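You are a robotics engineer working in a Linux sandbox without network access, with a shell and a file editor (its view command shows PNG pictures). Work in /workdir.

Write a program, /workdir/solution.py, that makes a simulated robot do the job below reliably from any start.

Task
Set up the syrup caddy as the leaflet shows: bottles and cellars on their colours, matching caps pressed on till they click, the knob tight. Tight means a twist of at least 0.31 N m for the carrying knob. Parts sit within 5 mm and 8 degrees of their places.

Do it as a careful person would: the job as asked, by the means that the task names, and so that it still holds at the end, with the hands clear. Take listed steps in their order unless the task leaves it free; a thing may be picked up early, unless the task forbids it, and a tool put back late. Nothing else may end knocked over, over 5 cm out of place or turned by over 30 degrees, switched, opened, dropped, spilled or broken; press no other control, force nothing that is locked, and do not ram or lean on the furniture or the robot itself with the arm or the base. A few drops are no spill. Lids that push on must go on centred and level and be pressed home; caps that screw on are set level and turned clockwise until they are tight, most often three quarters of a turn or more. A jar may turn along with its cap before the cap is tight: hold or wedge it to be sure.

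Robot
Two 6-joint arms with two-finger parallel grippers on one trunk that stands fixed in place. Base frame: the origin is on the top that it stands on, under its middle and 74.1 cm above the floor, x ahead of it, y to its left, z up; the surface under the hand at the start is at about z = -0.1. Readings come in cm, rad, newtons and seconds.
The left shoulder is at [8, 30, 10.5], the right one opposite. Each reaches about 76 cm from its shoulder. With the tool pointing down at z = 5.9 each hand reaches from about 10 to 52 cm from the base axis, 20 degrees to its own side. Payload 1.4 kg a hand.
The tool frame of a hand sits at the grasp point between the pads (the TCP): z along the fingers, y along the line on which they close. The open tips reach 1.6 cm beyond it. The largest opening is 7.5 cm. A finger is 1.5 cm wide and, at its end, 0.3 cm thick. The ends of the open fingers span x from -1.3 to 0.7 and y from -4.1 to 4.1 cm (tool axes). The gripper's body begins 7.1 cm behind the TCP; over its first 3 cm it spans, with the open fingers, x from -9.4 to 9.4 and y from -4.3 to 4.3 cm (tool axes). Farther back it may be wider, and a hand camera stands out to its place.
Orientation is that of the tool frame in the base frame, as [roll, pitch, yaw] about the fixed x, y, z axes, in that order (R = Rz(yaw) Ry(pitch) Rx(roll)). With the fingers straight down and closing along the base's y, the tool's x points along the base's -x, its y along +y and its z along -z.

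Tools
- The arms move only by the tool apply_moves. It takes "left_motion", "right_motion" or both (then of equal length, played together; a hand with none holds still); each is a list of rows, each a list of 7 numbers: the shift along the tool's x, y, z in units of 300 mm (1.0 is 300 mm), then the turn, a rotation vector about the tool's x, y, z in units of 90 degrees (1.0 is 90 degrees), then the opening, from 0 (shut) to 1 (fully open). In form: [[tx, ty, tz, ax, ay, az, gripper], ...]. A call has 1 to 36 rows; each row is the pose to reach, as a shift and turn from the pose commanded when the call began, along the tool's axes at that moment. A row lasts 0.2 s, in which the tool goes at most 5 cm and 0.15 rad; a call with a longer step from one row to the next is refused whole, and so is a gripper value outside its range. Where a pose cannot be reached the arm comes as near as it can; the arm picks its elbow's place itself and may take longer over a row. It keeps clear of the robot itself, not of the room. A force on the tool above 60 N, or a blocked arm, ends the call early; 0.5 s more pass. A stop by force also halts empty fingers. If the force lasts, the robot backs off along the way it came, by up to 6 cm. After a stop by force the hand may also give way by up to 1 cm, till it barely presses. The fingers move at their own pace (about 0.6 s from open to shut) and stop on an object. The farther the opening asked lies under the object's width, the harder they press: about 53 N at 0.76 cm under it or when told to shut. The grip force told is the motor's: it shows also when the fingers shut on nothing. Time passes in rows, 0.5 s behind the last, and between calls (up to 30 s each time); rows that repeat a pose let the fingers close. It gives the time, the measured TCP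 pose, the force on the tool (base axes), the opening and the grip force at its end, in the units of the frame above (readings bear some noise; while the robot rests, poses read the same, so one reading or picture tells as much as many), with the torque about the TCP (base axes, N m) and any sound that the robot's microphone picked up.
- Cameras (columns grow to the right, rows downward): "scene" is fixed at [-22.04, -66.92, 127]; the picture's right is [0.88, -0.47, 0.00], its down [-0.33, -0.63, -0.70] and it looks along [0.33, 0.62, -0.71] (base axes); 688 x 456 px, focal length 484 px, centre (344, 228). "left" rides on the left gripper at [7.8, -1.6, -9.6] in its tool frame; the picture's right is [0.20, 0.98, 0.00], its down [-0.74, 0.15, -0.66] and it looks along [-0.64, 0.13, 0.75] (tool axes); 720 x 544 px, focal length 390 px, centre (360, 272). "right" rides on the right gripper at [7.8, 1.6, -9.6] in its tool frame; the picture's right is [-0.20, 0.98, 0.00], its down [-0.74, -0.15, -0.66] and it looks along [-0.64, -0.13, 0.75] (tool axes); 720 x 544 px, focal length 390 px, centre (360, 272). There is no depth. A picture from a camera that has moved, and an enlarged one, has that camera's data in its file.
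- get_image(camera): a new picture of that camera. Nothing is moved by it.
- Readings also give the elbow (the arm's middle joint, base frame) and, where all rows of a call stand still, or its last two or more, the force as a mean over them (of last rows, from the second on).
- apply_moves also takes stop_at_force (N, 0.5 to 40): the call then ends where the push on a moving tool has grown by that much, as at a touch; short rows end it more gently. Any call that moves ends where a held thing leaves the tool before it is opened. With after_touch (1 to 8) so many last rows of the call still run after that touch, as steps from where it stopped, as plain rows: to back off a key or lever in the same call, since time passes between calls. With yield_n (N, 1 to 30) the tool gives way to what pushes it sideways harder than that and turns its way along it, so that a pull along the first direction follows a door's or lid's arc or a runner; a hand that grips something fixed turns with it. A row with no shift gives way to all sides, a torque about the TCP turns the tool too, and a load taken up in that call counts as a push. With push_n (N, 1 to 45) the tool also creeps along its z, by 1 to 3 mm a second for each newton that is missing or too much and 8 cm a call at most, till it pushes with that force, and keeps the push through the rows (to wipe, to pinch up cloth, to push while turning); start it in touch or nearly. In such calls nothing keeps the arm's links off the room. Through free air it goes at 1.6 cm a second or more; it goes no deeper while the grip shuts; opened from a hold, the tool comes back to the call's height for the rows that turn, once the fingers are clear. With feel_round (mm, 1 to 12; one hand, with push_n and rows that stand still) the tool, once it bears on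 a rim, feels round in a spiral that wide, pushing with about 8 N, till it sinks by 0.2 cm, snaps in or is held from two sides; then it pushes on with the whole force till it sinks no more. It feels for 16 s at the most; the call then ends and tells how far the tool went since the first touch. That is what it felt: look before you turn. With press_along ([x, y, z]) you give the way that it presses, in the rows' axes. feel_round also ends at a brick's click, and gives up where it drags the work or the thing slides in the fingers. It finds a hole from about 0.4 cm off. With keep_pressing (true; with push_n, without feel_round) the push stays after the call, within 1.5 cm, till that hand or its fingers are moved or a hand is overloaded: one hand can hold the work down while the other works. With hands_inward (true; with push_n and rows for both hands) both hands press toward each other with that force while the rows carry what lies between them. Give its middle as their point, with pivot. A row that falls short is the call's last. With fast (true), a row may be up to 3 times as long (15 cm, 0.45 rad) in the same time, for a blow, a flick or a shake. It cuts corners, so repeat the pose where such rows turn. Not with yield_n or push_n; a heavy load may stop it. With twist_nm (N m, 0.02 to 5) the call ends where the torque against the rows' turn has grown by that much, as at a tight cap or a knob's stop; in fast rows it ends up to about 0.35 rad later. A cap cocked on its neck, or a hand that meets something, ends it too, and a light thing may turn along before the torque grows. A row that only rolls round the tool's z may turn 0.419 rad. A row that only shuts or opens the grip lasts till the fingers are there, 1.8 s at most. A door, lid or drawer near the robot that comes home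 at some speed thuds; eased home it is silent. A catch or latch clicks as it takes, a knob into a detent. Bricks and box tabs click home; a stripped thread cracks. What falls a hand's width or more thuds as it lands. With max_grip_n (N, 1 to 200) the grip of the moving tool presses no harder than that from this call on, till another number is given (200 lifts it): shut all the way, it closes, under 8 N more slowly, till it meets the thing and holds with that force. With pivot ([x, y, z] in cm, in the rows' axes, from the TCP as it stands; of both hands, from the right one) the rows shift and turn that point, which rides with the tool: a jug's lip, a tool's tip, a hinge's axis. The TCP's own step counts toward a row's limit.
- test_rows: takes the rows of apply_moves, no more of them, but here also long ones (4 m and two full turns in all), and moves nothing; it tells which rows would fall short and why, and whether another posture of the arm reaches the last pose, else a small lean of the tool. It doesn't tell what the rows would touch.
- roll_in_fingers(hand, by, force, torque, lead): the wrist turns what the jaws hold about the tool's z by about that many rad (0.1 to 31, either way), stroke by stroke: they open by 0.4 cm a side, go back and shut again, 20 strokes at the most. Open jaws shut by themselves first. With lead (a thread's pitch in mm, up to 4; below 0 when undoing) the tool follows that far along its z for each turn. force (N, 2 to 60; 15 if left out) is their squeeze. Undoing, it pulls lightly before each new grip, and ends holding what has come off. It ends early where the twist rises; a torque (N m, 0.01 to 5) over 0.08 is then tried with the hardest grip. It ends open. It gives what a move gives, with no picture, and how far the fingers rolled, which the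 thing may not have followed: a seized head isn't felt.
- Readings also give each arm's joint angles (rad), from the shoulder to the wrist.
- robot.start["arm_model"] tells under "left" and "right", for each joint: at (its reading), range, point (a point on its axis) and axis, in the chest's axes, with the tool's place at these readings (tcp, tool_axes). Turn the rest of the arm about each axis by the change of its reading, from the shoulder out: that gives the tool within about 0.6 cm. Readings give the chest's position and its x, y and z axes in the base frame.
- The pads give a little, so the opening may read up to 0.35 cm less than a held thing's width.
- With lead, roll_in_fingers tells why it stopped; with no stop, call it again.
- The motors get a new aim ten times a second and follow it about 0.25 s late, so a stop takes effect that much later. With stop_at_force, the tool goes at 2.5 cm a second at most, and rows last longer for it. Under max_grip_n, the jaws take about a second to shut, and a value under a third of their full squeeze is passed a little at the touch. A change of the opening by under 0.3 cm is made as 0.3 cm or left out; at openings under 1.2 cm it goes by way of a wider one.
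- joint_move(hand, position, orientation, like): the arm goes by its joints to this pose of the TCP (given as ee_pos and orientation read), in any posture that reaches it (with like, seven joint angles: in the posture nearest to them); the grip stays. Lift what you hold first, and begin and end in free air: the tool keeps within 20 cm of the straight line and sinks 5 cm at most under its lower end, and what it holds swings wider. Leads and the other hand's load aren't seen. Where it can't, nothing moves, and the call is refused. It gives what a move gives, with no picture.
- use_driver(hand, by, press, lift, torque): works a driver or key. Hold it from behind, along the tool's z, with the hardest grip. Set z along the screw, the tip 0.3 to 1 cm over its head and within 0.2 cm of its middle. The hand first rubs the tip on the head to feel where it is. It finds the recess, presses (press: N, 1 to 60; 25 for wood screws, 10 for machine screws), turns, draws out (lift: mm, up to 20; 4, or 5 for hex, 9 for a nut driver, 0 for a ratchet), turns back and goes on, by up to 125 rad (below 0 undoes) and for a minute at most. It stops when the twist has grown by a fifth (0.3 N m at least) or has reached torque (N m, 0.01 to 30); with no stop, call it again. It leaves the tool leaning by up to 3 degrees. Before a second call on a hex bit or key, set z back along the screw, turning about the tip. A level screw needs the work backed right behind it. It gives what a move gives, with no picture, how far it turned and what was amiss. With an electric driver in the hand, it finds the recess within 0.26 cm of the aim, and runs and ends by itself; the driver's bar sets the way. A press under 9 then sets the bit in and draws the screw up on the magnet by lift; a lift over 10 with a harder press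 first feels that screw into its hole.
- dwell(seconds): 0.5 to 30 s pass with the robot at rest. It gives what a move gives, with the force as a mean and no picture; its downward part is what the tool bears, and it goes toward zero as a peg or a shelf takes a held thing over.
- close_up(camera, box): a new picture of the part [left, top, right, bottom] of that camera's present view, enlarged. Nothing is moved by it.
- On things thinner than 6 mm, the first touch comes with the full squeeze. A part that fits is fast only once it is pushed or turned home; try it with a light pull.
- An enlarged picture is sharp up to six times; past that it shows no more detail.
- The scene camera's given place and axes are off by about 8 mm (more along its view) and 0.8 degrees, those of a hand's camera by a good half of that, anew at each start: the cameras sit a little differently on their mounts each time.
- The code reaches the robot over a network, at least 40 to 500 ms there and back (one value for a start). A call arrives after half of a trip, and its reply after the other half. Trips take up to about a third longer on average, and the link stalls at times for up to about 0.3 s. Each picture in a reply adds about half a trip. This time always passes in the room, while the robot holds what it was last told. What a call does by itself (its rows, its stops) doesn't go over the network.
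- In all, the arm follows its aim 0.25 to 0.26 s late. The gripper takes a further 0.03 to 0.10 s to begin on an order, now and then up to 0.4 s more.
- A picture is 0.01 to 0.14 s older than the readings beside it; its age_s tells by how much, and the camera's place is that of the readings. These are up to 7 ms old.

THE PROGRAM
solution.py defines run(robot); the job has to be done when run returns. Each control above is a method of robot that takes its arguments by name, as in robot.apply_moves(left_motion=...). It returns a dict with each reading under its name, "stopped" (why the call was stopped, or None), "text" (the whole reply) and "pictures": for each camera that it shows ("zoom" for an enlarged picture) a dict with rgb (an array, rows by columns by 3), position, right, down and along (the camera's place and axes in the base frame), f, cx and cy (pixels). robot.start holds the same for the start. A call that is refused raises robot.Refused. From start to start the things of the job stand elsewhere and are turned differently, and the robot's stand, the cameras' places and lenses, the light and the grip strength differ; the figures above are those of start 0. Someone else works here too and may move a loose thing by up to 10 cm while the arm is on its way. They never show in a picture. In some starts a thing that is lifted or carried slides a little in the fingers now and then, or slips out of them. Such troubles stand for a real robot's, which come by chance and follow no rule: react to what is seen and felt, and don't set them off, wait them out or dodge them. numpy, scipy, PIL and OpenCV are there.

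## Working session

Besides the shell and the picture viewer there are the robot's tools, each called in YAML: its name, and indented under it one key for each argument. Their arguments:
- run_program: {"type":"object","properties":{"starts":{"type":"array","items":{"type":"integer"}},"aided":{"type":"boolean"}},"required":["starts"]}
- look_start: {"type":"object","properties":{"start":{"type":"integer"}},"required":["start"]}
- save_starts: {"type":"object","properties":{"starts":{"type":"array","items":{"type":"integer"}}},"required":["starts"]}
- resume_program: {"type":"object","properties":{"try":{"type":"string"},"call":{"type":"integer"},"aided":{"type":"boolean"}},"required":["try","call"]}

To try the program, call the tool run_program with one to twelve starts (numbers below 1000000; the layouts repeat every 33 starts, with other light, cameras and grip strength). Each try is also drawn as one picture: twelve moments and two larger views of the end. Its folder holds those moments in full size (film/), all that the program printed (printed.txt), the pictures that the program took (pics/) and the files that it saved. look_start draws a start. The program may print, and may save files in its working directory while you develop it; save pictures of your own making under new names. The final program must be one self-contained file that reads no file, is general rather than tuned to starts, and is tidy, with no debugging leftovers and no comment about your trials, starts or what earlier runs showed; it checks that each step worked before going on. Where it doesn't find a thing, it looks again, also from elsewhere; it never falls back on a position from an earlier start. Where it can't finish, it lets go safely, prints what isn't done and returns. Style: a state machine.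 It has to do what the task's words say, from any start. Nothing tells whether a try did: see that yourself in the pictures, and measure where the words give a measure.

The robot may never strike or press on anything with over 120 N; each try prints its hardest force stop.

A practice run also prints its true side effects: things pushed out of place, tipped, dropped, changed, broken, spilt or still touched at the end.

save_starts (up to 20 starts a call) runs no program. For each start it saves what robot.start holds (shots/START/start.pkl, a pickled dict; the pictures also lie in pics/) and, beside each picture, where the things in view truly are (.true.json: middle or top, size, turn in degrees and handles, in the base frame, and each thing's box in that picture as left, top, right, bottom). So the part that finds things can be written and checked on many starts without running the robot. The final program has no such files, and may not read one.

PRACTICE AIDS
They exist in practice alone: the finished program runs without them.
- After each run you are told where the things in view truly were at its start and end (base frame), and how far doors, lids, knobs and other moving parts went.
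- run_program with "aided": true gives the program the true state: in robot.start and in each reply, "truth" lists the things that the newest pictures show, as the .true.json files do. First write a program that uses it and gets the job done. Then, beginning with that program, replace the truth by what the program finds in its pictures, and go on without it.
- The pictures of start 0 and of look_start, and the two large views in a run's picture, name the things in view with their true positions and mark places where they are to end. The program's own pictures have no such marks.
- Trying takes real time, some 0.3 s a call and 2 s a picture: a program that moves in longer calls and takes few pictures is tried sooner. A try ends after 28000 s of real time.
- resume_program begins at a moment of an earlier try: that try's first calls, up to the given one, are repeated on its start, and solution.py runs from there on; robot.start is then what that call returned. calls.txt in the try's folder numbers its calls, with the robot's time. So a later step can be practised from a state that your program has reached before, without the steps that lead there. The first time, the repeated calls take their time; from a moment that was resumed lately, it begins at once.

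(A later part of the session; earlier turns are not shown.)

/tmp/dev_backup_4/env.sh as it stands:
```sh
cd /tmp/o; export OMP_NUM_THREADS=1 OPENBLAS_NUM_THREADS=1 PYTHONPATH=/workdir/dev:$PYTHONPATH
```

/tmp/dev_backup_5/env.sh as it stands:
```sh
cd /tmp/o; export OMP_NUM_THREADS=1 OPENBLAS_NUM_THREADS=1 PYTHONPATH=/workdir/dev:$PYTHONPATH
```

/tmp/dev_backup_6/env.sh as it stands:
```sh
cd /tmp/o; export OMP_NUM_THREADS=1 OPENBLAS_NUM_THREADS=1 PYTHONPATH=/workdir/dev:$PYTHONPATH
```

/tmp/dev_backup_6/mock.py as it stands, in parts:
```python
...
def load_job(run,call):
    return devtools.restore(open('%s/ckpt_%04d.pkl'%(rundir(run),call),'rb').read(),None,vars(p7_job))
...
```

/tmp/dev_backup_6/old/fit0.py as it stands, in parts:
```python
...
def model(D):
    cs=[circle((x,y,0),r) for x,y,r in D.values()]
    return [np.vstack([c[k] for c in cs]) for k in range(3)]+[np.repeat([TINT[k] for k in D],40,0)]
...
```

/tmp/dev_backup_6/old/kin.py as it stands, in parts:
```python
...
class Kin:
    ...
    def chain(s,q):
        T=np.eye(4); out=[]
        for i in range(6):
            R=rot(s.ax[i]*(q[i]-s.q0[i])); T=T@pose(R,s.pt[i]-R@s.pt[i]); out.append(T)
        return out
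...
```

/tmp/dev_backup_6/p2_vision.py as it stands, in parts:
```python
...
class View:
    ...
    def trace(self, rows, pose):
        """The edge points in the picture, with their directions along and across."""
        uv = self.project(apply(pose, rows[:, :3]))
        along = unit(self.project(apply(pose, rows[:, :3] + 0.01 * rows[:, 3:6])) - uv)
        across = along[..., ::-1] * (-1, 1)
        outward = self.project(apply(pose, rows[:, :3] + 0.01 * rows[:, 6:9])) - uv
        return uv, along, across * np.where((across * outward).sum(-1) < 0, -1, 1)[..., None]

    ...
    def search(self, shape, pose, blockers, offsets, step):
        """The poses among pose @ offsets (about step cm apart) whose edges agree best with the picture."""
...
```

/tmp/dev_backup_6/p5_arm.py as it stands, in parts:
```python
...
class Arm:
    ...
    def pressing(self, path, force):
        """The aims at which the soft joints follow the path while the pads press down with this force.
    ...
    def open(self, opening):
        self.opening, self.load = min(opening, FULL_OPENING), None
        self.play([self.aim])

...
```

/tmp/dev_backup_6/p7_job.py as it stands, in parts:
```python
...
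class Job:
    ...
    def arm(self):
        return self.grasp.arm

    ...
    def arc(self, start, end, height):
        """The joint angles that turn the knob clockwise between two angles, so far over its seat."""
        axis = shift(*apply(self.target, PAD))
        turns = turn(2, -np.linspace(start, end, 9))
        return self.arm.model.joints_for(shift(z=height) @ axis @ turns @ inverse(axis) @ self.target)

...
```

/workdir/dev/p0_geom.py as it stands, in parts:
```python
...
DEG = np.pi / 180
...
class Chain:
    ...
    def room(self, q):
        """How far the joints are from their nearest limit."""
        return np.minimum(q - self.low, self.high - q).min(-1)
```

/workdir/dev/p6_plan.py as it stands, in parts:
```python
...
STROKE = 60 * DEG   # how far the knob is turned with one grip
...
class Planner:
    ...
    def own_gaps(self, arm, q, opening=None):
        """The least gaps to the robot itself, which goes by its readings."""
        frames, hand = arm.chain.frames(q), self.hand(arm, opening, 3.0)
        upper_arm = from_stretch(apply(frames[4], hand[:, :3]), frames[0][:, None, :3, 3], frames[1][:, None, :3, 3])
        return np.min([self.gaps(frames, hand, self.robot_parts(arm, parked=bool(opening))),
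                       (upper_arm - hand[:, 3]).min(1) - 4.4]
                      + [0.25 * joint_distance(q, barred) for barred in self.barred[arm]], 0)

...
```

View /workdir/pics/m.png

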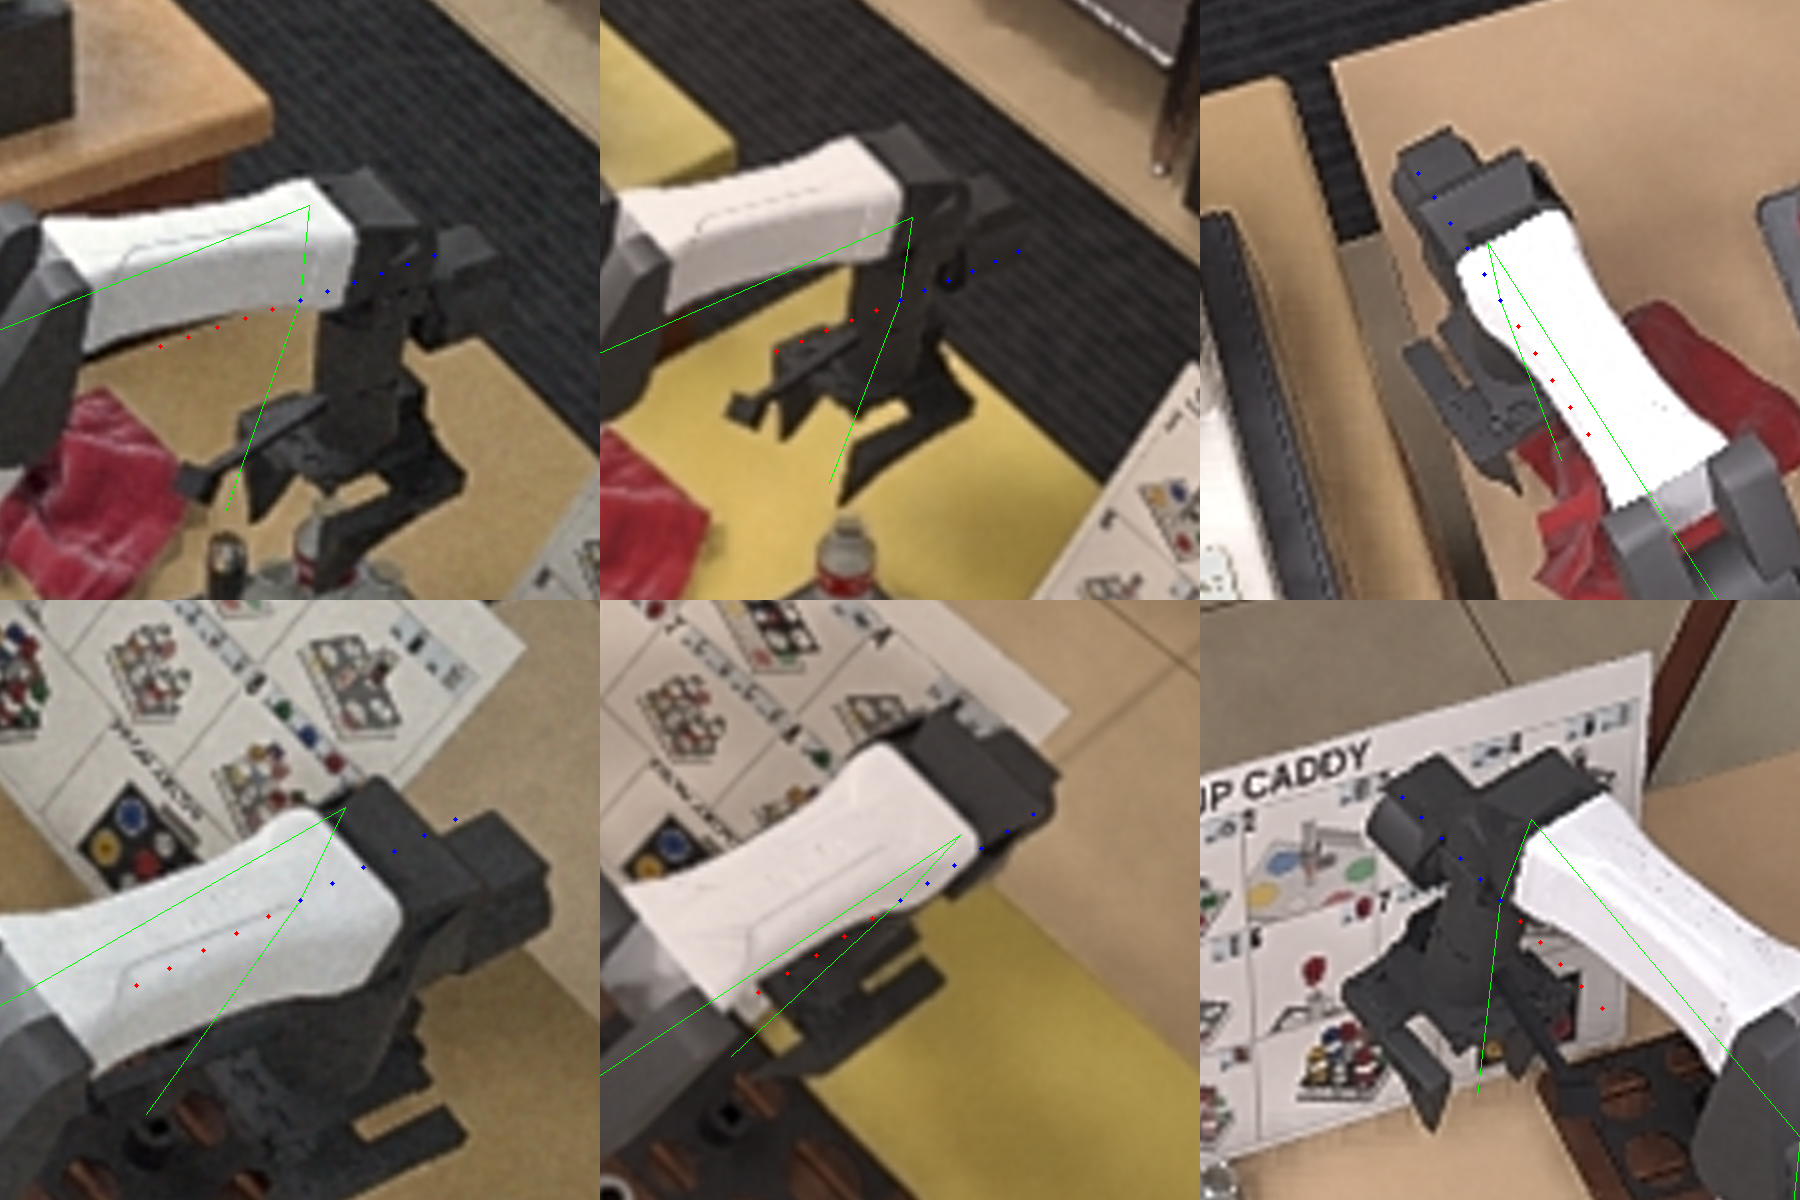

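```bash
cd /workdir/dev; . env.sh; cat > /tmp/o/b3.py <<'E'
from mock import *
job,_=load_job('37:100',176); P=job.planner; arm=job.arm
print(arm.model.errors[:6]/DEG, arm.chain.low/DEG, arm.chain.high/DEG)
for f in (0,2,5,13):
    q=arm.pressing(job.arc(0,STROKE,.22),f)[::2]; print(f); print(np.c_[q/DEG,arm.model.room(q),P.own_gaps(arm,q)])
E
python b3.py; cd /workdir/runs; grep -h "out of reach" */trace.txt | sed 's/.*(row/(row/' | cut -c1-170 | sed 's/rows\? [-0-9]*//' | sort | uniq -c | sort -rn | head -40; grep -c "out of reach" */trace.txt | grep -v ":0"; grep -B6 -A3 "out of reach" 037_start117/trace.txt | cut -c1-260
```

```text
[-0.27  0.74 -0.35  3.08 -0.73  0.58] [-137.51  -88.     25.24  -88.    -88.   -118.  ] [137.51 118.   175.    88.    88.   118.  ]
0
[[ 67.63  20.69  67.97  72.93  -7.64 -26.5    0.22   4.  ]
 [ 67.93  20.09  68.89  71.29  -3.65 -11.64   0.25   4.  ]
 [ 68.24  20.    69.03  71.     0.54   3.1    0.25   4.  ]
 [ 68.54  20.41  68.38  72.07   4.65  17.85   0.24   4.  ]
 [ 68.81  21.31  66.98  74.43   8.41  32.73   0.2    4.  ]]
2
[[ 67.63  21.23  68.38  73.43  -7.59 -26.49   0.21   4.  ]
 [ 67.93  20.64  69.3   71.81  -3.62 -11.63   0.24   4.  ]
 [ 68.24  20.54  69.44  71.53   0.55   3.1    0.24   4.  ]
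 [ 68.54  20.95  68.79  72.58   4.64  17.84   0.23   4.  ]
 [ 68.81  21.85  67.39  74.9    8.37  32.71   0.19   4.  ]]
5
[[ 67.63  22.05  69.    74.18  -7.51 -26.47   0.19   4.  ]
 [ 67.93  21.45  69.93  72.6   -3.58 -11.63   0.22   4.  ]
 [ 68.24  21.36  70.06  72.32   0.56   3.09   0.23   4.  ]
 [ 68.54  21.77  69.41  73.34   4.61  17.82   0.21   4.  ]
 [ 68.81  22.67  68.    75.6    8.32  32.68   0.17   4.  ]]
13
[[ 67.63  24.23  70.65  76.17  -7.3  -26.42   0.16   4.  ]
 [ 67.93  23.63  71.59  74.69  -3.46 -11.61   0.19   4.  ]
 [ 68.24  23.54  71.72  74.42   0.58   3.07   0.19   4.  ]
 [ 68.54  23.95  71.06  75.37   4.55  17.77   0.18   4.  ]
 [ 68.81  24.85  69.62  77.48   8.17  32.6    0.14   4.  ]]
     13 (: the arm would meet the other arm; short by 0.6 cm and 0.0 rad)']
      7 (: the arm would meet the robot's body; short by 0.5 cm and 0.017 rad)"]
      7 (: the arm would meet the robot's body; short by 0.4 cm and 0.017 rad)"]
      7 (: the arm would meet the robot's body; short by 0.3 cm and 0.017 rad)"]
      5 (: the arm would meet the robot's body; short by 0.6 cm and 0.017 rad)"]
      5 (: the arm would meet the robot's body; short by 0.3 cm and 0.052 rad)"]
      5 (: the arm can't take that pose from this posture; short by 0.0 cm and 0.07 rad)"]
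      4 (: the arm would meet the robot's body; short by 0.6 cm and 0.035 rad)"]
      4 (: the arm would meet the other arm; short by 0.7 cm and 0.0 rad)']
      4 (: the arm would meet the other arm; short by 0.6 cm and 0.017 rad)']
      4 (: the arm would meet the other arm; short by 0.5 cm and 0.017 rad)']
      3 (: the arm would meet the robot's body; short by 0.6 cm and 0.07 rad)"]
      3 (: the arm would meet the other arm; short by 0.5 cm and 0.052 rad)']
      3 (: the arm would meet the other arm; short by 0.4 cm and 0.0 rad)']
      3 (: joint 4 at its end (1 is at the shoulder); short by 0.7 cm and 0.017 rad)']
      2 (: the arm would meet the robot's body; short by 1.6 cm and 0.052 rad)"]
      2 (: the arm would meet the robot's body; short by 0.9 cm and 0.087 rad)"]
      2 (: the arm would meet the robot's body; short by 0.9 cm and 0.035 rad)"]
      2 (: the arm would meet the robot's body; short by 0.8 cm and 0.087 rad)"]
      2 (: the arm would meet the robot's body; short by 0.6 cm and 0.087 rad)"]
      2 (: the arm would meet the robot's body; short by 0.5 cm and 0.07 rad)"]
      2 (: the arm would meet the robot's body; short by 0.5 cm and 0.035 rad)"]
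      2 (: the arm would meet the robot's body; short by 0.5 cm and 0.0 rad)"]
      2 (: the arm would meet the robot's body; short by 0.4 cm and 0.087 rad)"]
      2 (: the arm would meet the robot's body; short by 0.4 cm and 0.07 rad)"]
      2 (: the arm would meet the robot's body; short by 0.4 cm and 0.052 rad)"]
      2 (: the arm would meet the robot's body; short by 0.4 cm and 0.035 rad)"]
      2 (: the arm would meet the robot's body; short by 0.4 cm and 0.0 rad)"]
      2 (: the arm would meet the other arm; short by 0.8 cm and 0.07 rad)']
      2 (: the arm would meet the other arm; short by 0.5 cm and 0.035 rad)']
      2 (: the arm would meet the other arm; short by 0.5 cm and 0.0 rad)']
      2 (: the arm would meet the other arm; short by 0.4 cm and 0.052 rad)']
      2 (: the arm would meet the other arm; short by 0.3 cm and 0.0 rad)']
      2 (: joint 4 at its end (1 is at the shoulder); short by 1.9 cm and 0.0 rad)']
      2 (: joint 4 at its end (1 is at the shoulder); short by 1.3 cm and 0.07 rad)']
      2 (: joint 4 at its end (1 is at the shoulder); short by 0.9 cm and 0.035 rad)']
      2 (: joint 4 at its end (1 is at the shoulder); short by 0.8 cm and 0.122 rad)']
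      2 (: joint 4 at its end (1 is at the shoulder); short by 0.8 cm and 0.035 rad)']
      2 (: joint 4 at its end (1 is at the shoulder); short by 0.6 cm and 0.017 rad)']
      2 (: joint 4 at its end (1 is at the shoulder); short by 0.6 cm and 0.0 rad)']
020_start15/trace.txt:1
021_start1/trace.txt:75
021_start5/trace.txt:43
021_start7/trace.txt:75
021_start9/trace.txt:9
023_start4/trace.txt:1
025_start18/trace.txt:9
025_start5/trace.txt:12
026_start18/trace.txt:6
027_start18/trace.txt:1
037_start100/trace.txt:5
037_start117/trace.txt:1
[447|887|91] hover (80, 0.875) [-0.03  0.06  0.03 -0.   -0.   -0.  ]
[447|887|91] review [] 0 0
[448|889|91]    settle [ 0.18  0.09 -0.02] [ 0.   -1.18  2.11 -1.25 -0.15 -0.15]
[449|890|91]    settle [-0.21  0.08 -0.06] [-0.18 -0.97  1.65 -1.1  -0.32 -0.11]
[451|894|91] gripped 2.75 2.95 29.90 [-0.1  -0.02  0.24]
[452|895|91] ===== line_up red bottle
[453|908|100]    heard ["right hand out of reach, approached as far as the arm can: row 18 (row 18: the arm can't take that pose from this posture; short by 0.6 cm and 0.0 rad)"]
[454|910|100] TROUBLE line_up the right arm fell short [  22.4  -27.3   17.5 -102.    22. ]
[454|910|100] ===== recover red bottle
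[455|911|100] ===== survey red bottle
```

```bash
cd /workdir/runs; python - <<'E'
import glob,re,numpy as np,collections
np.set_printoptions(precision=2,suppress=True)
ck=collections.defaultdict(list)
for f in sorted(glob.glob('0[23][0-9]_*/trace.txt')):
    if int(f[:3])<23: continue
    step=None; cur=None
    for l in open(f):
        m=re.search(r'===== (\w+) (.*)',l)
        if m:
            step=m.group(2)
            if m.group(1)=='check': cur=[]; ck[step.split()[-1]].append((f[:-10],cur))
        m=re.search(r'\] check (\((\d+), ([\d.]+)\)|False)',l)
        if m and cur is not None: cur.append(round(float(m.group(3)),2) if m.group(3) else None)
        if 'in hand' in l:
            fs=re.findall(r'\((\d+), ([\d.]+), array\(\[([^\]]*)\]',l)
            if len(fs)<2: continue
            (n0,q0,v0),(n1,q1,v1)=[(int(a),float(b),np.array([float(x) for x in c.split(',')])) for a,b,c in fs]
            if (n1>.6*n0 and q1>max(q0+.08,.55) and (np.abs(v1[:3]).max()>.25 or abs(v1[4])>2)): print(f[:-10],step,n0,q0,q1,v1)
for k,v in ck.items():
    q=[c[0] for _,c in v if c and c[0]]; print(k,len(v),np.percentile(q,[0,5,50]),[(r,c) for r,c in v if len(c)>1])
E
```

```text
024_start0 short spacer 62 0.55 0.66 [ 0.07 -0.16 -0.35  0.18 -2.08 -0.27]
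024_start0 sign 45 0.76 1.0 [-0.   -0.06  0.73  0.32 -2.87 -0.43]
025_start14 green bottle 92 0.7 0.83 [-0.05 -0.   -0.26 -0.05 -0.73  0.14]
025_start14 blue cap 61 0.2 0.73 [ 0.27  0.05  0.35 -0.04  1.46  0.14]
025_start14 yellow cap 61 0.28 0.86 [  0.03   0.06   0.05   0.37 -14.79  -1.43]
025_start18 guide plate 210 0.2 0.9 [ 0.02  0.02  0.47 -0.32 -0.19 -0.15]
025_start19 sign 43 0.35 0.77 [ 0.25 -0.02  1.3   0.67  0.03 -0.02]
025_start39 white cellar 74 0.32 0.98 [ 0.16  0.06  0.84 -0.1  -0.36  0.08]
025_start4 blue bottle 93 0.76 0.92 [ 0.17  0.17 -0.53  0.27 -3.21 -0.99]
025_start4 red bottle 92 0.64 0.85 [ 0.06  0.05 -0.35  0.02 -1.79 -0.08]
025_start5 white cellar 89 0.74 0.83 [-0.09  0.01  0.14  0.5   2.2   0.84]
025_start7 short spacer 65 0.57 0.66 [ 0.11 -0.14 -0.35  0.27 -2.06 -0.33]
025_start7 blue bottle 90 0.3 0.67 [-0.02 -0.01 -0.11 -0.09  9.53  0.12]
025_start7 blue bottle 91 0.51 0.71 [-0.03  0.    0.07  0.47 -3.61 -0.98]
025_start7 red bottle 74 0.74 0.83 [-0.06 -0.02 -0.27  0.04 -1.72 -0.15]
027_start18 sign 38 0.66 0.77 [-0.26 -0.06  0.63 -0.31  1.22 -0.85]
035_start47 yellow bottle 87 0.83 0.99 [ 0.03  0.2  -0.31  0.11 -0.35 -0.36]
035_start49 short spacer 69 0.42 0.63 [ 0.28  0.05 -0.56 -0.46 -4.4   0.49]
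035_start51 yellow bottle 83 0.41 0.99 [-0.03  0.   -0.05  0.17  7.12 -0.16]
035_start51 sign 40 0.78 0.97 [-0.37 -0.12  0.82 -0.54  2.05 -0.36]
035_start66 long spacer 71 0.21 0.57 [ 0.22  0.04  0.7  -0.19  0.77  0.28]
037_start102 green bottle 92 0.65 0.77 [-0.    0.01 -0.28  0.01 -0.45 -0.03]
037_start103 short spacer 69 0.62 0.72 [ 0.35  0.1  -0.55  0.67 -4.1  -0.64]
037_start108 sign 40 0.85 0.93 [ 0.15 -0.07  0.23 -0.76  4.76  0.73]
037_start113 yellow bottle 86 0.81 0.94 [ 0.08  0.04 -0.32  0.01 -0.89 -0.1 ]
037_start116 short spacer 72 0.51 0.63 [ 0.4  -0.08 -0.64 -0.28 -3.33  0.27]
037_start117 short spacer 64 0.39 0.56 [ 0.27  0.08 -0.48  0.25 -2.83 -0.28]
037_start117 sign 38 0.71 0.97 [-0.48 -0.07  0.9   0.09  0.11 -1.18]
037_start118 sign 41 0.78 0.93 [-0.36 -0.07  0.8  -0.06  1.62 -0.49]
spacer 75 [0.41 0.5  0.67] [('024_start7', [0.54, 0.72]), ('025_start14', [None, 0.61]), ('025_start14', [0.52, 0.83]), ('025_start5', [None, 0.56]), ('025_start7', [0.54, 0.69]), ('028_start4', [0.53, 0.78]), ('035_start47', [None, 0.49, 0.53, 0.65]), ('035_start47', [0.55, 0.71]), ('035_start49', [0.52, 0.59]), ('035_start51', [0.41, 0.44, 0.64]), ('035_start66', [None, 0.52, 0.72]), ('035_start68', [0.48, 0.52, 0.54, 0.51]), ('035_start74', [None, 0.49, 0.68]), ('035_start76', [0.52, 0.59]), ('035_start77', [None, 0.63]), ('035_start78', [None, 0.63]), ('037_start100', [0.5, 0.65]), ('037_start103', [0.53, 0.68]), ('037_start105', [0.52, 0.69]), ('037_start105', [0.54, 0.86]), ('037_start106', [0.46, 0.66]), ('037_start111', [None, 0.7]), ('037_start113', [None, 0.61]), ('037_start116', [0.52, 0.5, 0.66]), ('037_start118', [0.5, 0.6])]
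plate 37 [0.79 0.82 0.87] []
cellar 74 [0.66 0.82 0.97] []
knob 37 [0.74 0.77 0.82] [('024_start0', [None, 0.9]), ('025_start1', [None, 0.9]), ('025_start17', [None, 0.91]), ('025_start18', [None, 0.91]), ('025_start36', [None, 0.86]), ('025_start39', [None, 0.84]), ('025_start9', [None, 0.86]), ('035_start38', [None, 0.83]), ('035_start47', [None, 0.74]), ('035_start49', [None, 0.84]), ('035_start66', [None, 0.84]), ('035_start68', [None, 0.92]), ('035_start74', [None, 0.81]), ('035_start76', [None, 0.75]), ('035_start78', [None, 0.81]), ('035_start81', [None, 0.79]), ('036_start78', [None, 0.8]), ('037_start105', [None, 0.79]), ('037_start108', [None, 0.84]), ('037_start111', [None, 0.89]), ('037_start116', [None, 0.82]), ('037_start117', [None, 0.89])]
bottle 144 [0.47 0.68 0.85] [('025_start19', [None, 0.89]), ('025_start39', [0.53, 0.89]), ('032_start4', [0.47, 0.8])]
cap 141 [0.59 0.68 0.78] [('025_start19', [None, 0.77]), ('025_start4', [None, 0.85]), ('032_start4', [None, 0.91]), ('035_start47', [None, 0.83]), ('037_start103', [None, 0.88]), ('037_start113', [None, 0.94]), ('037_start118', [None, 0.84])]
sign 34 [0.38 0.46 0.73] [('025_start1', [0.54, 0.96]), ('035_start47', [0.53, 0.99]), ('035_start68', [0.54, 0.33, 0.68]), ('035_start79', [0.46, 0.58]), ('037_start102', [0.7, 0.9]), ('037_start113', [0.55, 0.96]), ('037_start116', [0.38, 0.43, 0.84]), ('037_start117', [0.45, 0.48, 0.12, 0.14])]
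```

```bash
cd /workdir/runs; for d in 035_* 037_*; do echo == $d; sed -n '/line_up sign/,$p' $d/trace.txt | grep "in hand\|down\|\] check" | sed 's/array//g; s/  */ /g' | cut -c1-190; done
```

```text
== 035_start38
[569|1156|121] in hand (38, 0.95, ([-0.12, -0.03, -0.02, 0.11, -0.1 , 0.06])) (38, 0.95, ([-0.13, -0.04, 0. , 0.13, -0.08, 0.09])) [21.7 5.5 2.9 7. 0. ]
[572|1161|122] in hand (38, 0.89, ([ 0.06, -0. , 0.03, -0.24, 1.17, 0.34])) (38, 0.89, ([-0.04, -0.03, 0.24, -0.45, 1.85, 0.25])) [21.4 5.8 2.6 8. 0. ]
[578|1174|123] down 0.00 [-0.25 0.07 -0.05] [1.3 2.4 3.7]
[581|1176|124] check (70, 0.7428571428571429) [-0.01 -0.02 0. ] 0.26 [21.7 5.8 0.4 8. 0. ] [ 20.7 13.39 -0.8 -173. 0. ]
== 035_start47
[635|1208|134] in hand (38, 0.79, ([-0. , 0.09, 0.04, 0.67, 0.36, 0.31])) (38, 0.82, ([-0.17, 0.05, 0.38, 0.36, 1.3 , 0.26])) [ 34.5 -2.7 2.6 -83. 0. ]
[638|1212|135] in hand (40, 0.82, ([ 0.02, -0.02, 0.05, -0.06, -0.21, 0.25])) (38, 0.82, ([-0.07, -0.04, 0.22, -0.16, 0.22, 0.29])) [ 34.6 -1.7 2.6 -83. 0. ]
[644|1224|136] down 0.00 [0.06 0.09 0.32] [0.5 0.8 0. ]
[647|1226|137] check (81, 0.5308641975308642) [0. 0. 0.] 0.00 [ 34.7 -2. 0.3 -83. 0. ] [42.29 -1.1 -0.9 97. 0. ]
[649|1233|138] check (70, 0.9857142857142858) [-0.05 -0. 0.04] 0.25 [ 34.7 -2. 0.3 -83. 0. ] [42.29 -1.1 -0.9 97. 0. ]
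== 035_start49
[608|1254|114] in hand (39, 1.0, ([ 0.05, 0.01, 0.05, -0.1 , -0.21, 0.01])) (37, 0.97, ([-0.05, -0.01, 0.29, -0.29, 0.66, -0.03])) [ 25.7 14.6 4.1 -174. 1. ]
[611|1258|115] in hand (39, 1.0, ([-0.01, -0. , 0.03, -0.02, 0.17, 0.06])) (37, 0.97, ([-0.15, -0.04, 0.38, -0.26, 1.41, -0.07])) [ 25.3 14.9 3.7 -173. 0. ]
[625|1287|116] down 0.00 [-0.1 0.17 1.24] [0.3 1.6 5.9]
[628|1289|116] in hand (39, 1.0, ([-0. , -0. , 0.01, -0.01, 0.21, -0.03])) (37, 1.0, ([-0.08, -0.02, 0.2 , -0.15, 0.9 , -0.1 ])) [ 25.2 14.7 3.9 -173. 0. ]
[631|1294|117] in hand (39, 1.0, ([-0.01, -0. , 0.02, -0.03, 0.09, 0.04])) (37, 1.0, ([-0.1 , -0.03, 0.25, -0.18, 0.92, -0.04])) [ 25.4 14.8 3.5 -174. 0. ]
[637|1307|118] down 0.00 [-0.1 0.15 0.31] [3.5 3.7 1. ]
[640|1310|119] check (81, 0.6419753086419753) [ 0.03 0.04 -0.01] 0.11 [ 25.7 14.8 1.2 -173. 0. ] [26.48 7.1 0. 6. 0. ]
== 035_start51
[661|1411|268] in hand (40, 0.9, ([-0.05, 0.07, 0.06, 0.28, -0.22, 0.04])) (38, 0.95, ([-0.44, -0.07, 0.92, -0.27, 1.94, -0.22])) [ 29.2 -26.2 3.5 66. 0. ]
[663|1414|269] in hand (40, 0.78, ([-0.12, 0.02, -0. , 0.28, 0.47, -0.4 ])) (38, 0.97, ([-0.37, -0.12, 0.82, -0.54, 2.05, -0.36])) [ 29.2 -25.8 3.5 67. 0. ]
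[669|1427|270] down 0.00 [0.13 0.23 0.14] [ 0.4 -0.7 0.2]
[672|1430|271] check (81, 0.8888888888888888) [-0.05 0.06 0.01] 0.72 [ 29.4 -26. 1. 67. 1. ] [ 22.26 -22.99 -0.2 -113. 0. ]
== 035_start66
[605|1174|116] in hand (39, 1.0, ([-0.04, 0.13, 0.02, 0.1 , -0.02, -0.56])) (39, 1.0, ([-0.11, 0.11, 0.17, -0.06, 0.32, -0.6 ])) [23.1 8.1 3.4 26. 1. ]
[608|1178|117] in hand (39, 1.0, ([ 0. , 0. , 0. , -0.07, -0.02, -0.03])) (39, 1.0, ([ 0. , 0. , 0. , -0.07, -0. , -0.04])) [22.7 7.6 3.6 25. 0. ]
[632|1220|118] down 0.00 [-0.03 -0.08 0.1 ] [1. 0.8 1.8]
[635|1223|119] check (66, 0.9393939393939394) [ 0. -0.17 -0.02] 0.16 [23. 7.6 1.1 25. 0. ] [26.14 0.67 -0.1 25. 0. ]
== 035_start68
[649|1518|128] in hand (40, 0.97, ([ 0.01, 0.03, 0.07, 0.04, -0.38, -0.34])) (40, 0.97, ([-0.09, -0. , 0.31, -0.19, 0.44, -0.34])) [ 28.6 14.4 3.1 -169. 1. ]
[652|1524|129] in hand (40, 0.97, ([-0.02, -0. , 0.04, -0.02, 0.11, -0.06])) (40, 0.97, ([-0.1 , -0.03, 0.23, -0.24, 0.78, -0.05])) [ 28.9 14.3 2.9 -170. 0. ]
[678|1579|130] down 0.00 [-0.16 -0.01 0.25] [0.5 1.1 0.2]
[681|1582|131] check (78, 0.5384615384615384) [ 0. 0. -0.] 0.00 [ 28.9 13.9 0.5 -170. 5. ] [30.24 6.61 -0.7 10. 0. ]
[683|1590|132] check (70, 0.32857142857142857) [ 0. 0. -0.] 0.00 [ 28.9 13.9 0.5 -170. 5. ] [30.24 6.61 -0.7 10. 0. ]
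[685|1594|132] check (76, 0.6842105263157895) [ 0. 0. -0.] 0.00 [ 28.9 13.9 0.5 -170. 5. ] [30.24 6.61 -0.7 10. 0. ]
== 035_start74
[617|1148|120] in hand (39, 0.87, ([-0.04, 0.03, 0.08, 0.09, -0.06, -0.85])) (38, 0.87, ([-0.21, -0.01, 0.46, -0.17, 1.98, -0.73])) [ 36.7 15.5 3.1 -164. 1. ]
[620|1152|121] in hand (38, 0.95, ([-0.02, -0.01, 0.04, -0.1 , 0.17, 0.09])) (35, 0.91, ([-0.29, -0.05, 0.37, -0.52, 5.23, 0.37])) [ 36.2 15.7 3.6 -164. 1. ]
[642|1190|122] down 0.00 [0.06 0.22 0.37] [2.6 4.7 1.7]
[645|1193|123] check (81, 0.6172839506172839) [ 0.06 0.03 -0. ] 0.15 [ 36.4 15.5 0.9 -165. 0. ] [38.62 8.13 -0.3 16. 0. ]
== 035_start76
[604|1114|118] in hand (41, 0.78, ([ 0.1 , 0.02, 0.01, 0.13, -0.33, 0.31])) (42, 0.81, ([ 0.26, 0.02, 0.35, -0.73, 5.75, 0.99])) [ 26.9 -4.3 2.9 -173. 0. ]
[607|1118|119] in hand (41, 0.83, ([ 0.01, 0. , -0.01, -0.14, 0.07, 0.01])) (41, 0.85, ([ 0.13, -0.01, 0.15, -0.62, 3.6 , 0.52])) [ 27.3 -3.7 2.7 -170. 0. ]
[617|1136|120] down 0.00 [ 0.08 -0.02 0.26] [ 0.4 -0.5 -0.4]
[620|1139|121] check (81, 0.7037037037037037) [ 0.02 0.01 -0.01] 0.05 [ 27.4 -3.9 0.3 -171. 0. ] [ 26.17 3.59 -0.9 -171. 0. ]
== 035_start77
[613|1250|118] in hand (37, 0.78, ([-0.12, 0.02, 0. , 0.41, -0.02, 0.66])) (38, 0.79, ([-0.15, 0.01, 0.08, 0.29, 0.24, 0.57])) [36.9 7.5 3.6 90. 0. ]
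[616|1255|119] in hand (38, 0.84, ([ 0.02, 0. , 0. , -0.06, 0.07, 0.03])) (37, 0.81, ([ 0.01, 0. , 0.01, -0.03, 0.11, -0.1 ])) [36.9 7.7 3. 91. 0. ]
[644|1306|120] down 0.00 [-0.09 -0.19 0.25] [-0.2 1.1 1. ]
[647|1309|121] check (72, 0.7361111111111112) [ 0.04 0.12 -0.02] 0.36 [37.1 7.6 0.9 90. 0. ] [ 29.4 7.6 -0.3 -90. 0. ]
== 035_start78
[655|1531|132] in hand (40, 0.93, ([-0.05, -0.01, 0.04, -0.02, 0.08, -0.5 ])) (38, 0.76, ([ 0.01, -0.06, 0.27, -0.53, 3.52, 0.57])) [ 26.5 -4.1 3.4 -36. 0. ]
[658|1536|133] in hand (39, 0.95, ([-0. , -0.01, 0.03, 0. , 0.05, 0.1 ])) (38, 0.95, ([-0.12, -0.04, 0.31, -0.35, 0.67, -0.15])) [ 26. -3.9 3.5 -36. 1. ]
[664|1551|134] down 0.00 [-0.02 0.09 0.02] [1.1 1.6 2.1]
[667|1554|135] check (81, 0.654320987654321) [-0.04 -0.06 0. ] 0.39 [ 26.2 -3.9 1.1 -36. 0. ] [ 30.66 2.36 -0.1 145. 0. ]
== 035_start79
[631|1311|121] in hand (40, 0.7, ([-0.01, -0.01, 0.01, -0.05, 0.6 , -0.08])) (40, 0.68, ([ 0.01, -0.02, 0.17, -0.54, 2.94, 0.05])) [ 39.5 -3.9 2.8 -102. 0. ]
[634|1315|122] in hand (40, 0.7, ([-0.01, -0.01, 0.02, 0.27, 0.13, 0.15])) (41, 0.71, ([ 0.07, -0.05, 0.28, -0.62, 4.42, 1.06])) [ 39.5 -3.6 2.7 -102. 0. ]
[648|1343|123] down 0.00 [-0.02 0.04 0.32] [1.3 0.8 0.5]
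[651|1346|124] check (56, 0.4642857142857143) [0. 0. 0.] 0.00 [ 39.4 -3.6 0.4 -103. 5. ] [ 32.12 -2.02 -0.8 -103. 0. ]
[653|1353|125] check (81, 0.5802469135802469) [-0.01 -0.38 -0.01] 1.07 [ 39.4 -3.6 0.4 -103. 5. ] [ 32.12 -2.02 -0.8 -103. 0. ]
== 035_start81
[592|1203|113] in hand (39, 0.82, ([-0.03, 0.12, 0.02, 0.37, 0.15, 0.17])) (38, 0.84, ([-0.12, 0.1 , 0.21, 0.23, 1.22, 0.3 ])) [ 42.8 6.9 3.1 -79. 0. ]
[595|1207|114] in hand (38, 0.92, ([-0.01, -0. , 0.01, 0.05, 0.02, 0.1 ])) (38, 0.92, ([-0.02, -0.01, 0.05, 0.04, 0.26, 0.14])) [ 43. 7. 3.1 -80. 0. ]
[601|1220|115] down 0.00 [-0.15 -0.05 0.01] [-2.5 -3. -0.4]
[604|1223|116] check (81, 0.8148148148148148) [-0.08 0.12 -0.01] 0.21 [ 43.1 7. 0.9 -80. 0. ] [ 35.61 5.56 -0.3 -80. 0. ]
== 037_start100
== 037_start102
[587|1076|124] in hand (38, 0.87, ([-0.08, 0.05, 0.03, 0.18, 0.38, 0.67])) (38, 0.92, ([-0.25, 0.02, 0.4 , -0.06, 1.28, 0.58])) [ 25.5 -0.8 3. -95. 0. ]
[590|1080|125] in hand (38, 0.89, ([-0.01, -0.01, 0.03, -0.03, -0.05, 0.09])) (38, 0.84, ([-0.09, -0.03, 0.25, -0.19, 0.26, 0.11])) [ 25.3 -0.4 2.5 -94. 0. ]
[596|1092|126] down 0.00 [-0.06 0.04 0.23] [-0.8 0.4 0.9]
[599|1094|127] check (81, 0.7037037037037037) [-0.39 -0.35 -0.06] 0.80 [ 25.4 -0.5 0.3 -94. 0. ] [33.1 -0.96 -0.9 86. 0. ]
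[601|1100|128] check (78, 0.8974358974358975) [-0.01 -0.05 -0.06] 0.08 [ 25.4 -0.5 0.3 -94. 0. ] [33.1 -0.96 -0.9 86. 0. ]
== 037_start103
[596|1107|133] in hand (41, 0.93, ([ 0.08, 0.09, 0.07, -0.12, 0.02, 0.04])) (40, 0.93, ([-0.1 , 0.04, 0.44, -0.42, 0.93, -0.04])) [ 26.7 -18.9 3.4 3. 0. ]
[597|1107|135] in hand (41, 0.95, ([-0.01, -0. , 0.03, -0.02, 0.08, 0.02])) (40, 0.93, ([-0.12, -0.04, 0.25, -0.16, 0.6 , -0. ])) [ 26.7 -18.9 3.4 3. 0. ]
[610|1131|136] down 0.00 [0.1 0.1 0.03] [0.4 0.7 1.2]
[613|1134|137] check (68, 0.8235294117647058) [-0.05 0.02 -0.01] 0.07 [ 26.7 -19. 1. 3. 0. ] [ 26.24 -11.3 -0.2 -176. 0. ]
== 037_start105
[655|1309|145] in hand (40, 0.8, ([ 0.04, -0.06, 0.03, 0.08, 0.44, -0.63])) (38, 0.76, ([ 0.11, -0.1 , 0.36, -0.72, 4.85, 0.43])) [29.7 8.1 3.7 73. 0. ]
[658|1313|147] in hand (40, 0.88, ([-0.01, 0. , 0.02, -0.06, 0.11, -0.18])) (38, 0.87, ([-0.09, -0.01, 0.2 , -0.25, 0.58, -0.31])) [29.4 8.3 3.3 73. 0. ]
[662|1322|148] down 0.00 [-0.01 0.07 0.48] [ 1.4 -0.1 1.2]
[665|1325|149] check (81, 0.8148148148148148) [-0.02 0.03 -0.01] 0.51 [29.7 8.1 1.1 73. 0. ] [37.07 5.97 -0.1 73. 0. ]
== 037_start106
[662|1447|138] in hand (40, 0.9, ([-0.05, -0.01, 0.02, 0.47, -0.05, -0.06])) (40, 0.93, ([-0.13, -0.03, 0.19, 0.43, 0.37, -0.02])) [ 23.1 -18.4 3.2 17. 1. ]
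[665|1452|139] in hand (40, 0.95, ([-0.01, -0.01, 0.03, 0.22, 0.11, 0.25])) (41, 0.95, ([-0.09, -0.03, 0.19, 0.17, 0.53, 0.34])) [ 22.6 -18.5 2.8 17. 0. ]
[671|1466|140] down 0.00 [-0.1 0.04 0.11] [-0.7 0.5 0.1]
[674|1470|142] check (81, 0.7654320987654321) [0.05 0.02 0.01] 0.71 [ 22.7 -18.5 0.6 17. 0. ] [ 20.57 -11.13 -0.6 -163. 0. ]
== 037_start108
[599|1122|134] in hand (40, 0.85, ([ 0.02, -0.04, -0.01, -0.07, 0.17, -0.16])) (40, 0.93, ([ 0.15, -0.07, 0.23, -0.76, 4.76, 0.73])) [ 36.1 5.5 2.8 -87. 0. ]
[602|1126|135] in hand (40, 0.75, ([-0. , 0. , 0.01, -0.01, 0.06, -0.03])) (41, 0.76, ([ 0.11, -0.02, 0.34, -0.2 , 9.21, 0.79])) [ 35.8 5.9 2.2 -87. 0. ]
[612|1144|136] down 0.00 [-0.08 0.03 0.03] [0.7 1.1 3.2]
[615|1147|137] check (81, 0.6790123456790124) [ 0.02 0.09 -0.01] 0.80 [ 36. 5.7 0.2 -87. 0. ] [ 28.3 5.26 -1. -87. 0. ]
== 037_start111
[594|1130|124] in hand (42, 0.74, ([-0.03, 0.03, -0. , 0.34, 0.4 , -0. ])) (40, 0.75, ([-0.13, -0.01, 0.24, 0.18, 1.06, -0.24])) [ 37.2 4.3 3.6 -91. 0. ]
[597|1134|125] in hand (42, 0.71, ([ 0. , -0. , -0. , -0.13, 0.05, 0.16])) (42, 0.71, ([ 0.01, -0. , -0.02, -0.12, -0. , 0.16])) [ 37. 4.3 3.5 -91. 0. ]
[603|1147|126] down 0.00 [-0.12 -0.04 0.14] [ 0. 0.8 -0.5]
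[606|1149|127] check (70, 0.6) [ 0.02 0.03 -0.02] 0.64 [ 37.2 4.2 1.1 -91. 0. ] [ 29.5 4.41 -0.1 -91. 0. ]
== 037_start113
[634|1264|139] in hand (41, 0.8, ([-0.08, -0.13, -0.01, 0.07, 0.54, -0.01])) (41, 0.8, ([-0.07, -0.13, -0.01, 0.16, 0.53, 0.08])) [ 34.7 -2. 2.6 -83. 0. ]
[637|1269|140] in hand (41, 0.9, ([-0.01, -0.01, 0.01, 0.13, -0.08, 0.14])) (40, 0.9, ([-0.02, -0.01, 0.05, 0.07, -0.02, 0.06])) [ 34.5 -1.9 2.6 -83. 0. ]
[651|1295|141] down 0.00 [0.1 0.01 0.07] [0.6 0.2 1. ]
[654|1297|142] check (53, 0.5471698113207547) [0. 0. 0.] 0.00 [ 34.7 -2.1 0.3 -83. 0. ] [42.19 -1.1 -0.9 97. 0. ]
[656|1303|144] check (81, 0.9629629629629629) [-0.04 0.06 0.06] 0.26 [ 34.7 -2.1 0.3 -83. 0. ] [42.19 -1.1 -0.9 97. 0. ]
== 037_start114
== 037_start116
[612|1173|128] in hand (40, 0.8, ([ 0.01, -0.02, 0.01, -0.29, -0.12, 0.41])) (40, 0.8, ([ 0.01, -0.02, 0.01, -0.25, -0.24, 0.36])) [ 36.1 1.9 2.9 -105. 0. ]
[615|1177|129] in hand (40, 0.75, ([-0.01, -0.02, 0.03, 0.45, 0.1 , 0.23])) (40, 0.8, ([-0.11, -0.07, 0.24, 0.52, 0.62, 0.4 ])) [ 35.7 2.3 2.6 -105. 1. ]
[639|1219|131] down 0.00 [ 0.05 -0.11 0.08] [ 0.3 -0.1 1.2]
[642|1221|132] check (52, 0.38461538461538464) [0. 0. 0.] 0.00 [ 35.8 2.1 0.5 -105. 4. ] [ 28.63 4.21 -0.7 -105. 0. ]
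[644|1228|133] check (81, 0.43209876543209874) [0. 0. 0.] 0.00 [ 35.8 2.1 0.5 -105. 4. ] [ 28.63 4.21 -0.7 -105. 0. ]
[646|1232|134] check (70, 0.8428571428571429) [ 0.06 -0.09 0.11] 1.72 [ 35.8 2.1 0.5 -105. 4. ] [ 28.63 4.21 -0.7 -105. 0. ]
== 037_start117
[606|1177|143] in hand (38, 0.71, ([-0.15, 0.06, 0.02, 0.37, 0.61, -0.3 ])) (32, 0.97, ([-0.48, -0.07, 0.9 , 0.09, 0.11, -1.18])) [ 28.9 -26.1 3.4 64. 0. ]
[608|1180|144] in hand (35, 0.86, ([-0.02, 0. , 0.03, -0.08, -0.02, -0.4 ])) (36, 0.94, ([-0.11, -0.06, 0.34, -0.56, 2.18, 0.54])) [ 28.6 -26.2 4.3 65. 0. ]
[614|1193|145] down 0.00 [ 0.04 -0.08 0.37] [1.1 1.1 5.4]
[617|1196|146] check (64, 0.453125) [0. 0. 0.] 0.00 [ 28.8 -26. 1. 65. 16. ] [ 21.87 -22.76 -0.2 -115. 0. ]
[619|1203|147] check (81, 0.48148148148148145) [0. 0. 0.] 0.00 [ 28.8 -26. 1. 65. 16. ] [ 21.87 -22.76 -0.2 -115. 0. ]
[621|1207|148] check (81, 0.12345679012345678) [0. 0. 0.] 0.00 [ 28.8 -26. 1. 65. 16. ] [ 21.87 -22.76 -0.2 -115. 0. ]
[623|1211|149] check (81, 0.13580246913580246) [0. 0. 0.] 0.00 [ 28.8 -26. 1. 65. 16. ] [ 21.87 -22.76 -0.2 -115. 0. ]
== 037_start118
[626|1386|131] in hand (41, 0.78, ([-0.01, 0.02, 0.05, 0.43, -0.12, 0.28])) (40, 0.93, ([-0.36, -0.07, 0.8 , -0.06, 1.62, -0.49])) [ 36.4 -9.1 2.6 177. 1. ]
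[629|1391|132] in hand (40, 0.9, ([-0.01, -0. , 0.02, -0.03, 0.09, -0.01])) (41, 0.9, ([-0.02, -0.04, 0.28, -0.99, 3.9 , 0.78])) [ 35.8 -9. 3.1 178. 1. ]
[635|1406|133] down 0.00 [0.04 0.1 0.7 ] [1.6 0. 5.5]
[638|1409|134] check (66, 0.6818181818181818) [-0.38 -0.03 0.05] 1.00 [ 36.1 -9. 1.7 178. 0. ] [ 36.63 -1.5 -0.9 178. 0. ]
```

```bash
cd /workdir/runs; python - <<'E'
import glob,re,numpy as np
R=[]
for f in sorted(glob.glob('0[23][0-9]_*/trace.txt')):
    if int(f[:3])<24: continue
    for l in open(f):
        m=re.search(r'^\[(\d+).*review \[.*\] (\d+) ([\d.]+)',l)
        if m and int(m.group(2))>0 and float(m.group(3))<.5: R.append((f[:-10],int(m.group(1)),int(m.group(2)),float(m.group(3))))
for r in R: print(r, 'OLD' if r[2]>120 and r[3]<.4 else '', 'NEW' if r[2]*r[3]<.45*r[2]-15 else '')
E
```

```text
('025_start14', 726, 338, 0.47)  
('035_start68', 683, 70, 0.33)  
('035_start78', 398, 303, 0.35) OLD NEW
('035_start78', 432, 346, 0.38) OLD NEW
('037_start100', 571, 111, 0.05)  NEW
('037_start100', 574, 102, 0.07)  NEW
('037_start100', 582, 222, 0.23) OLD NEW
('037_start117', 619, 81, 0.48)  
('037_start117', 621, 240, 0.48)  
```

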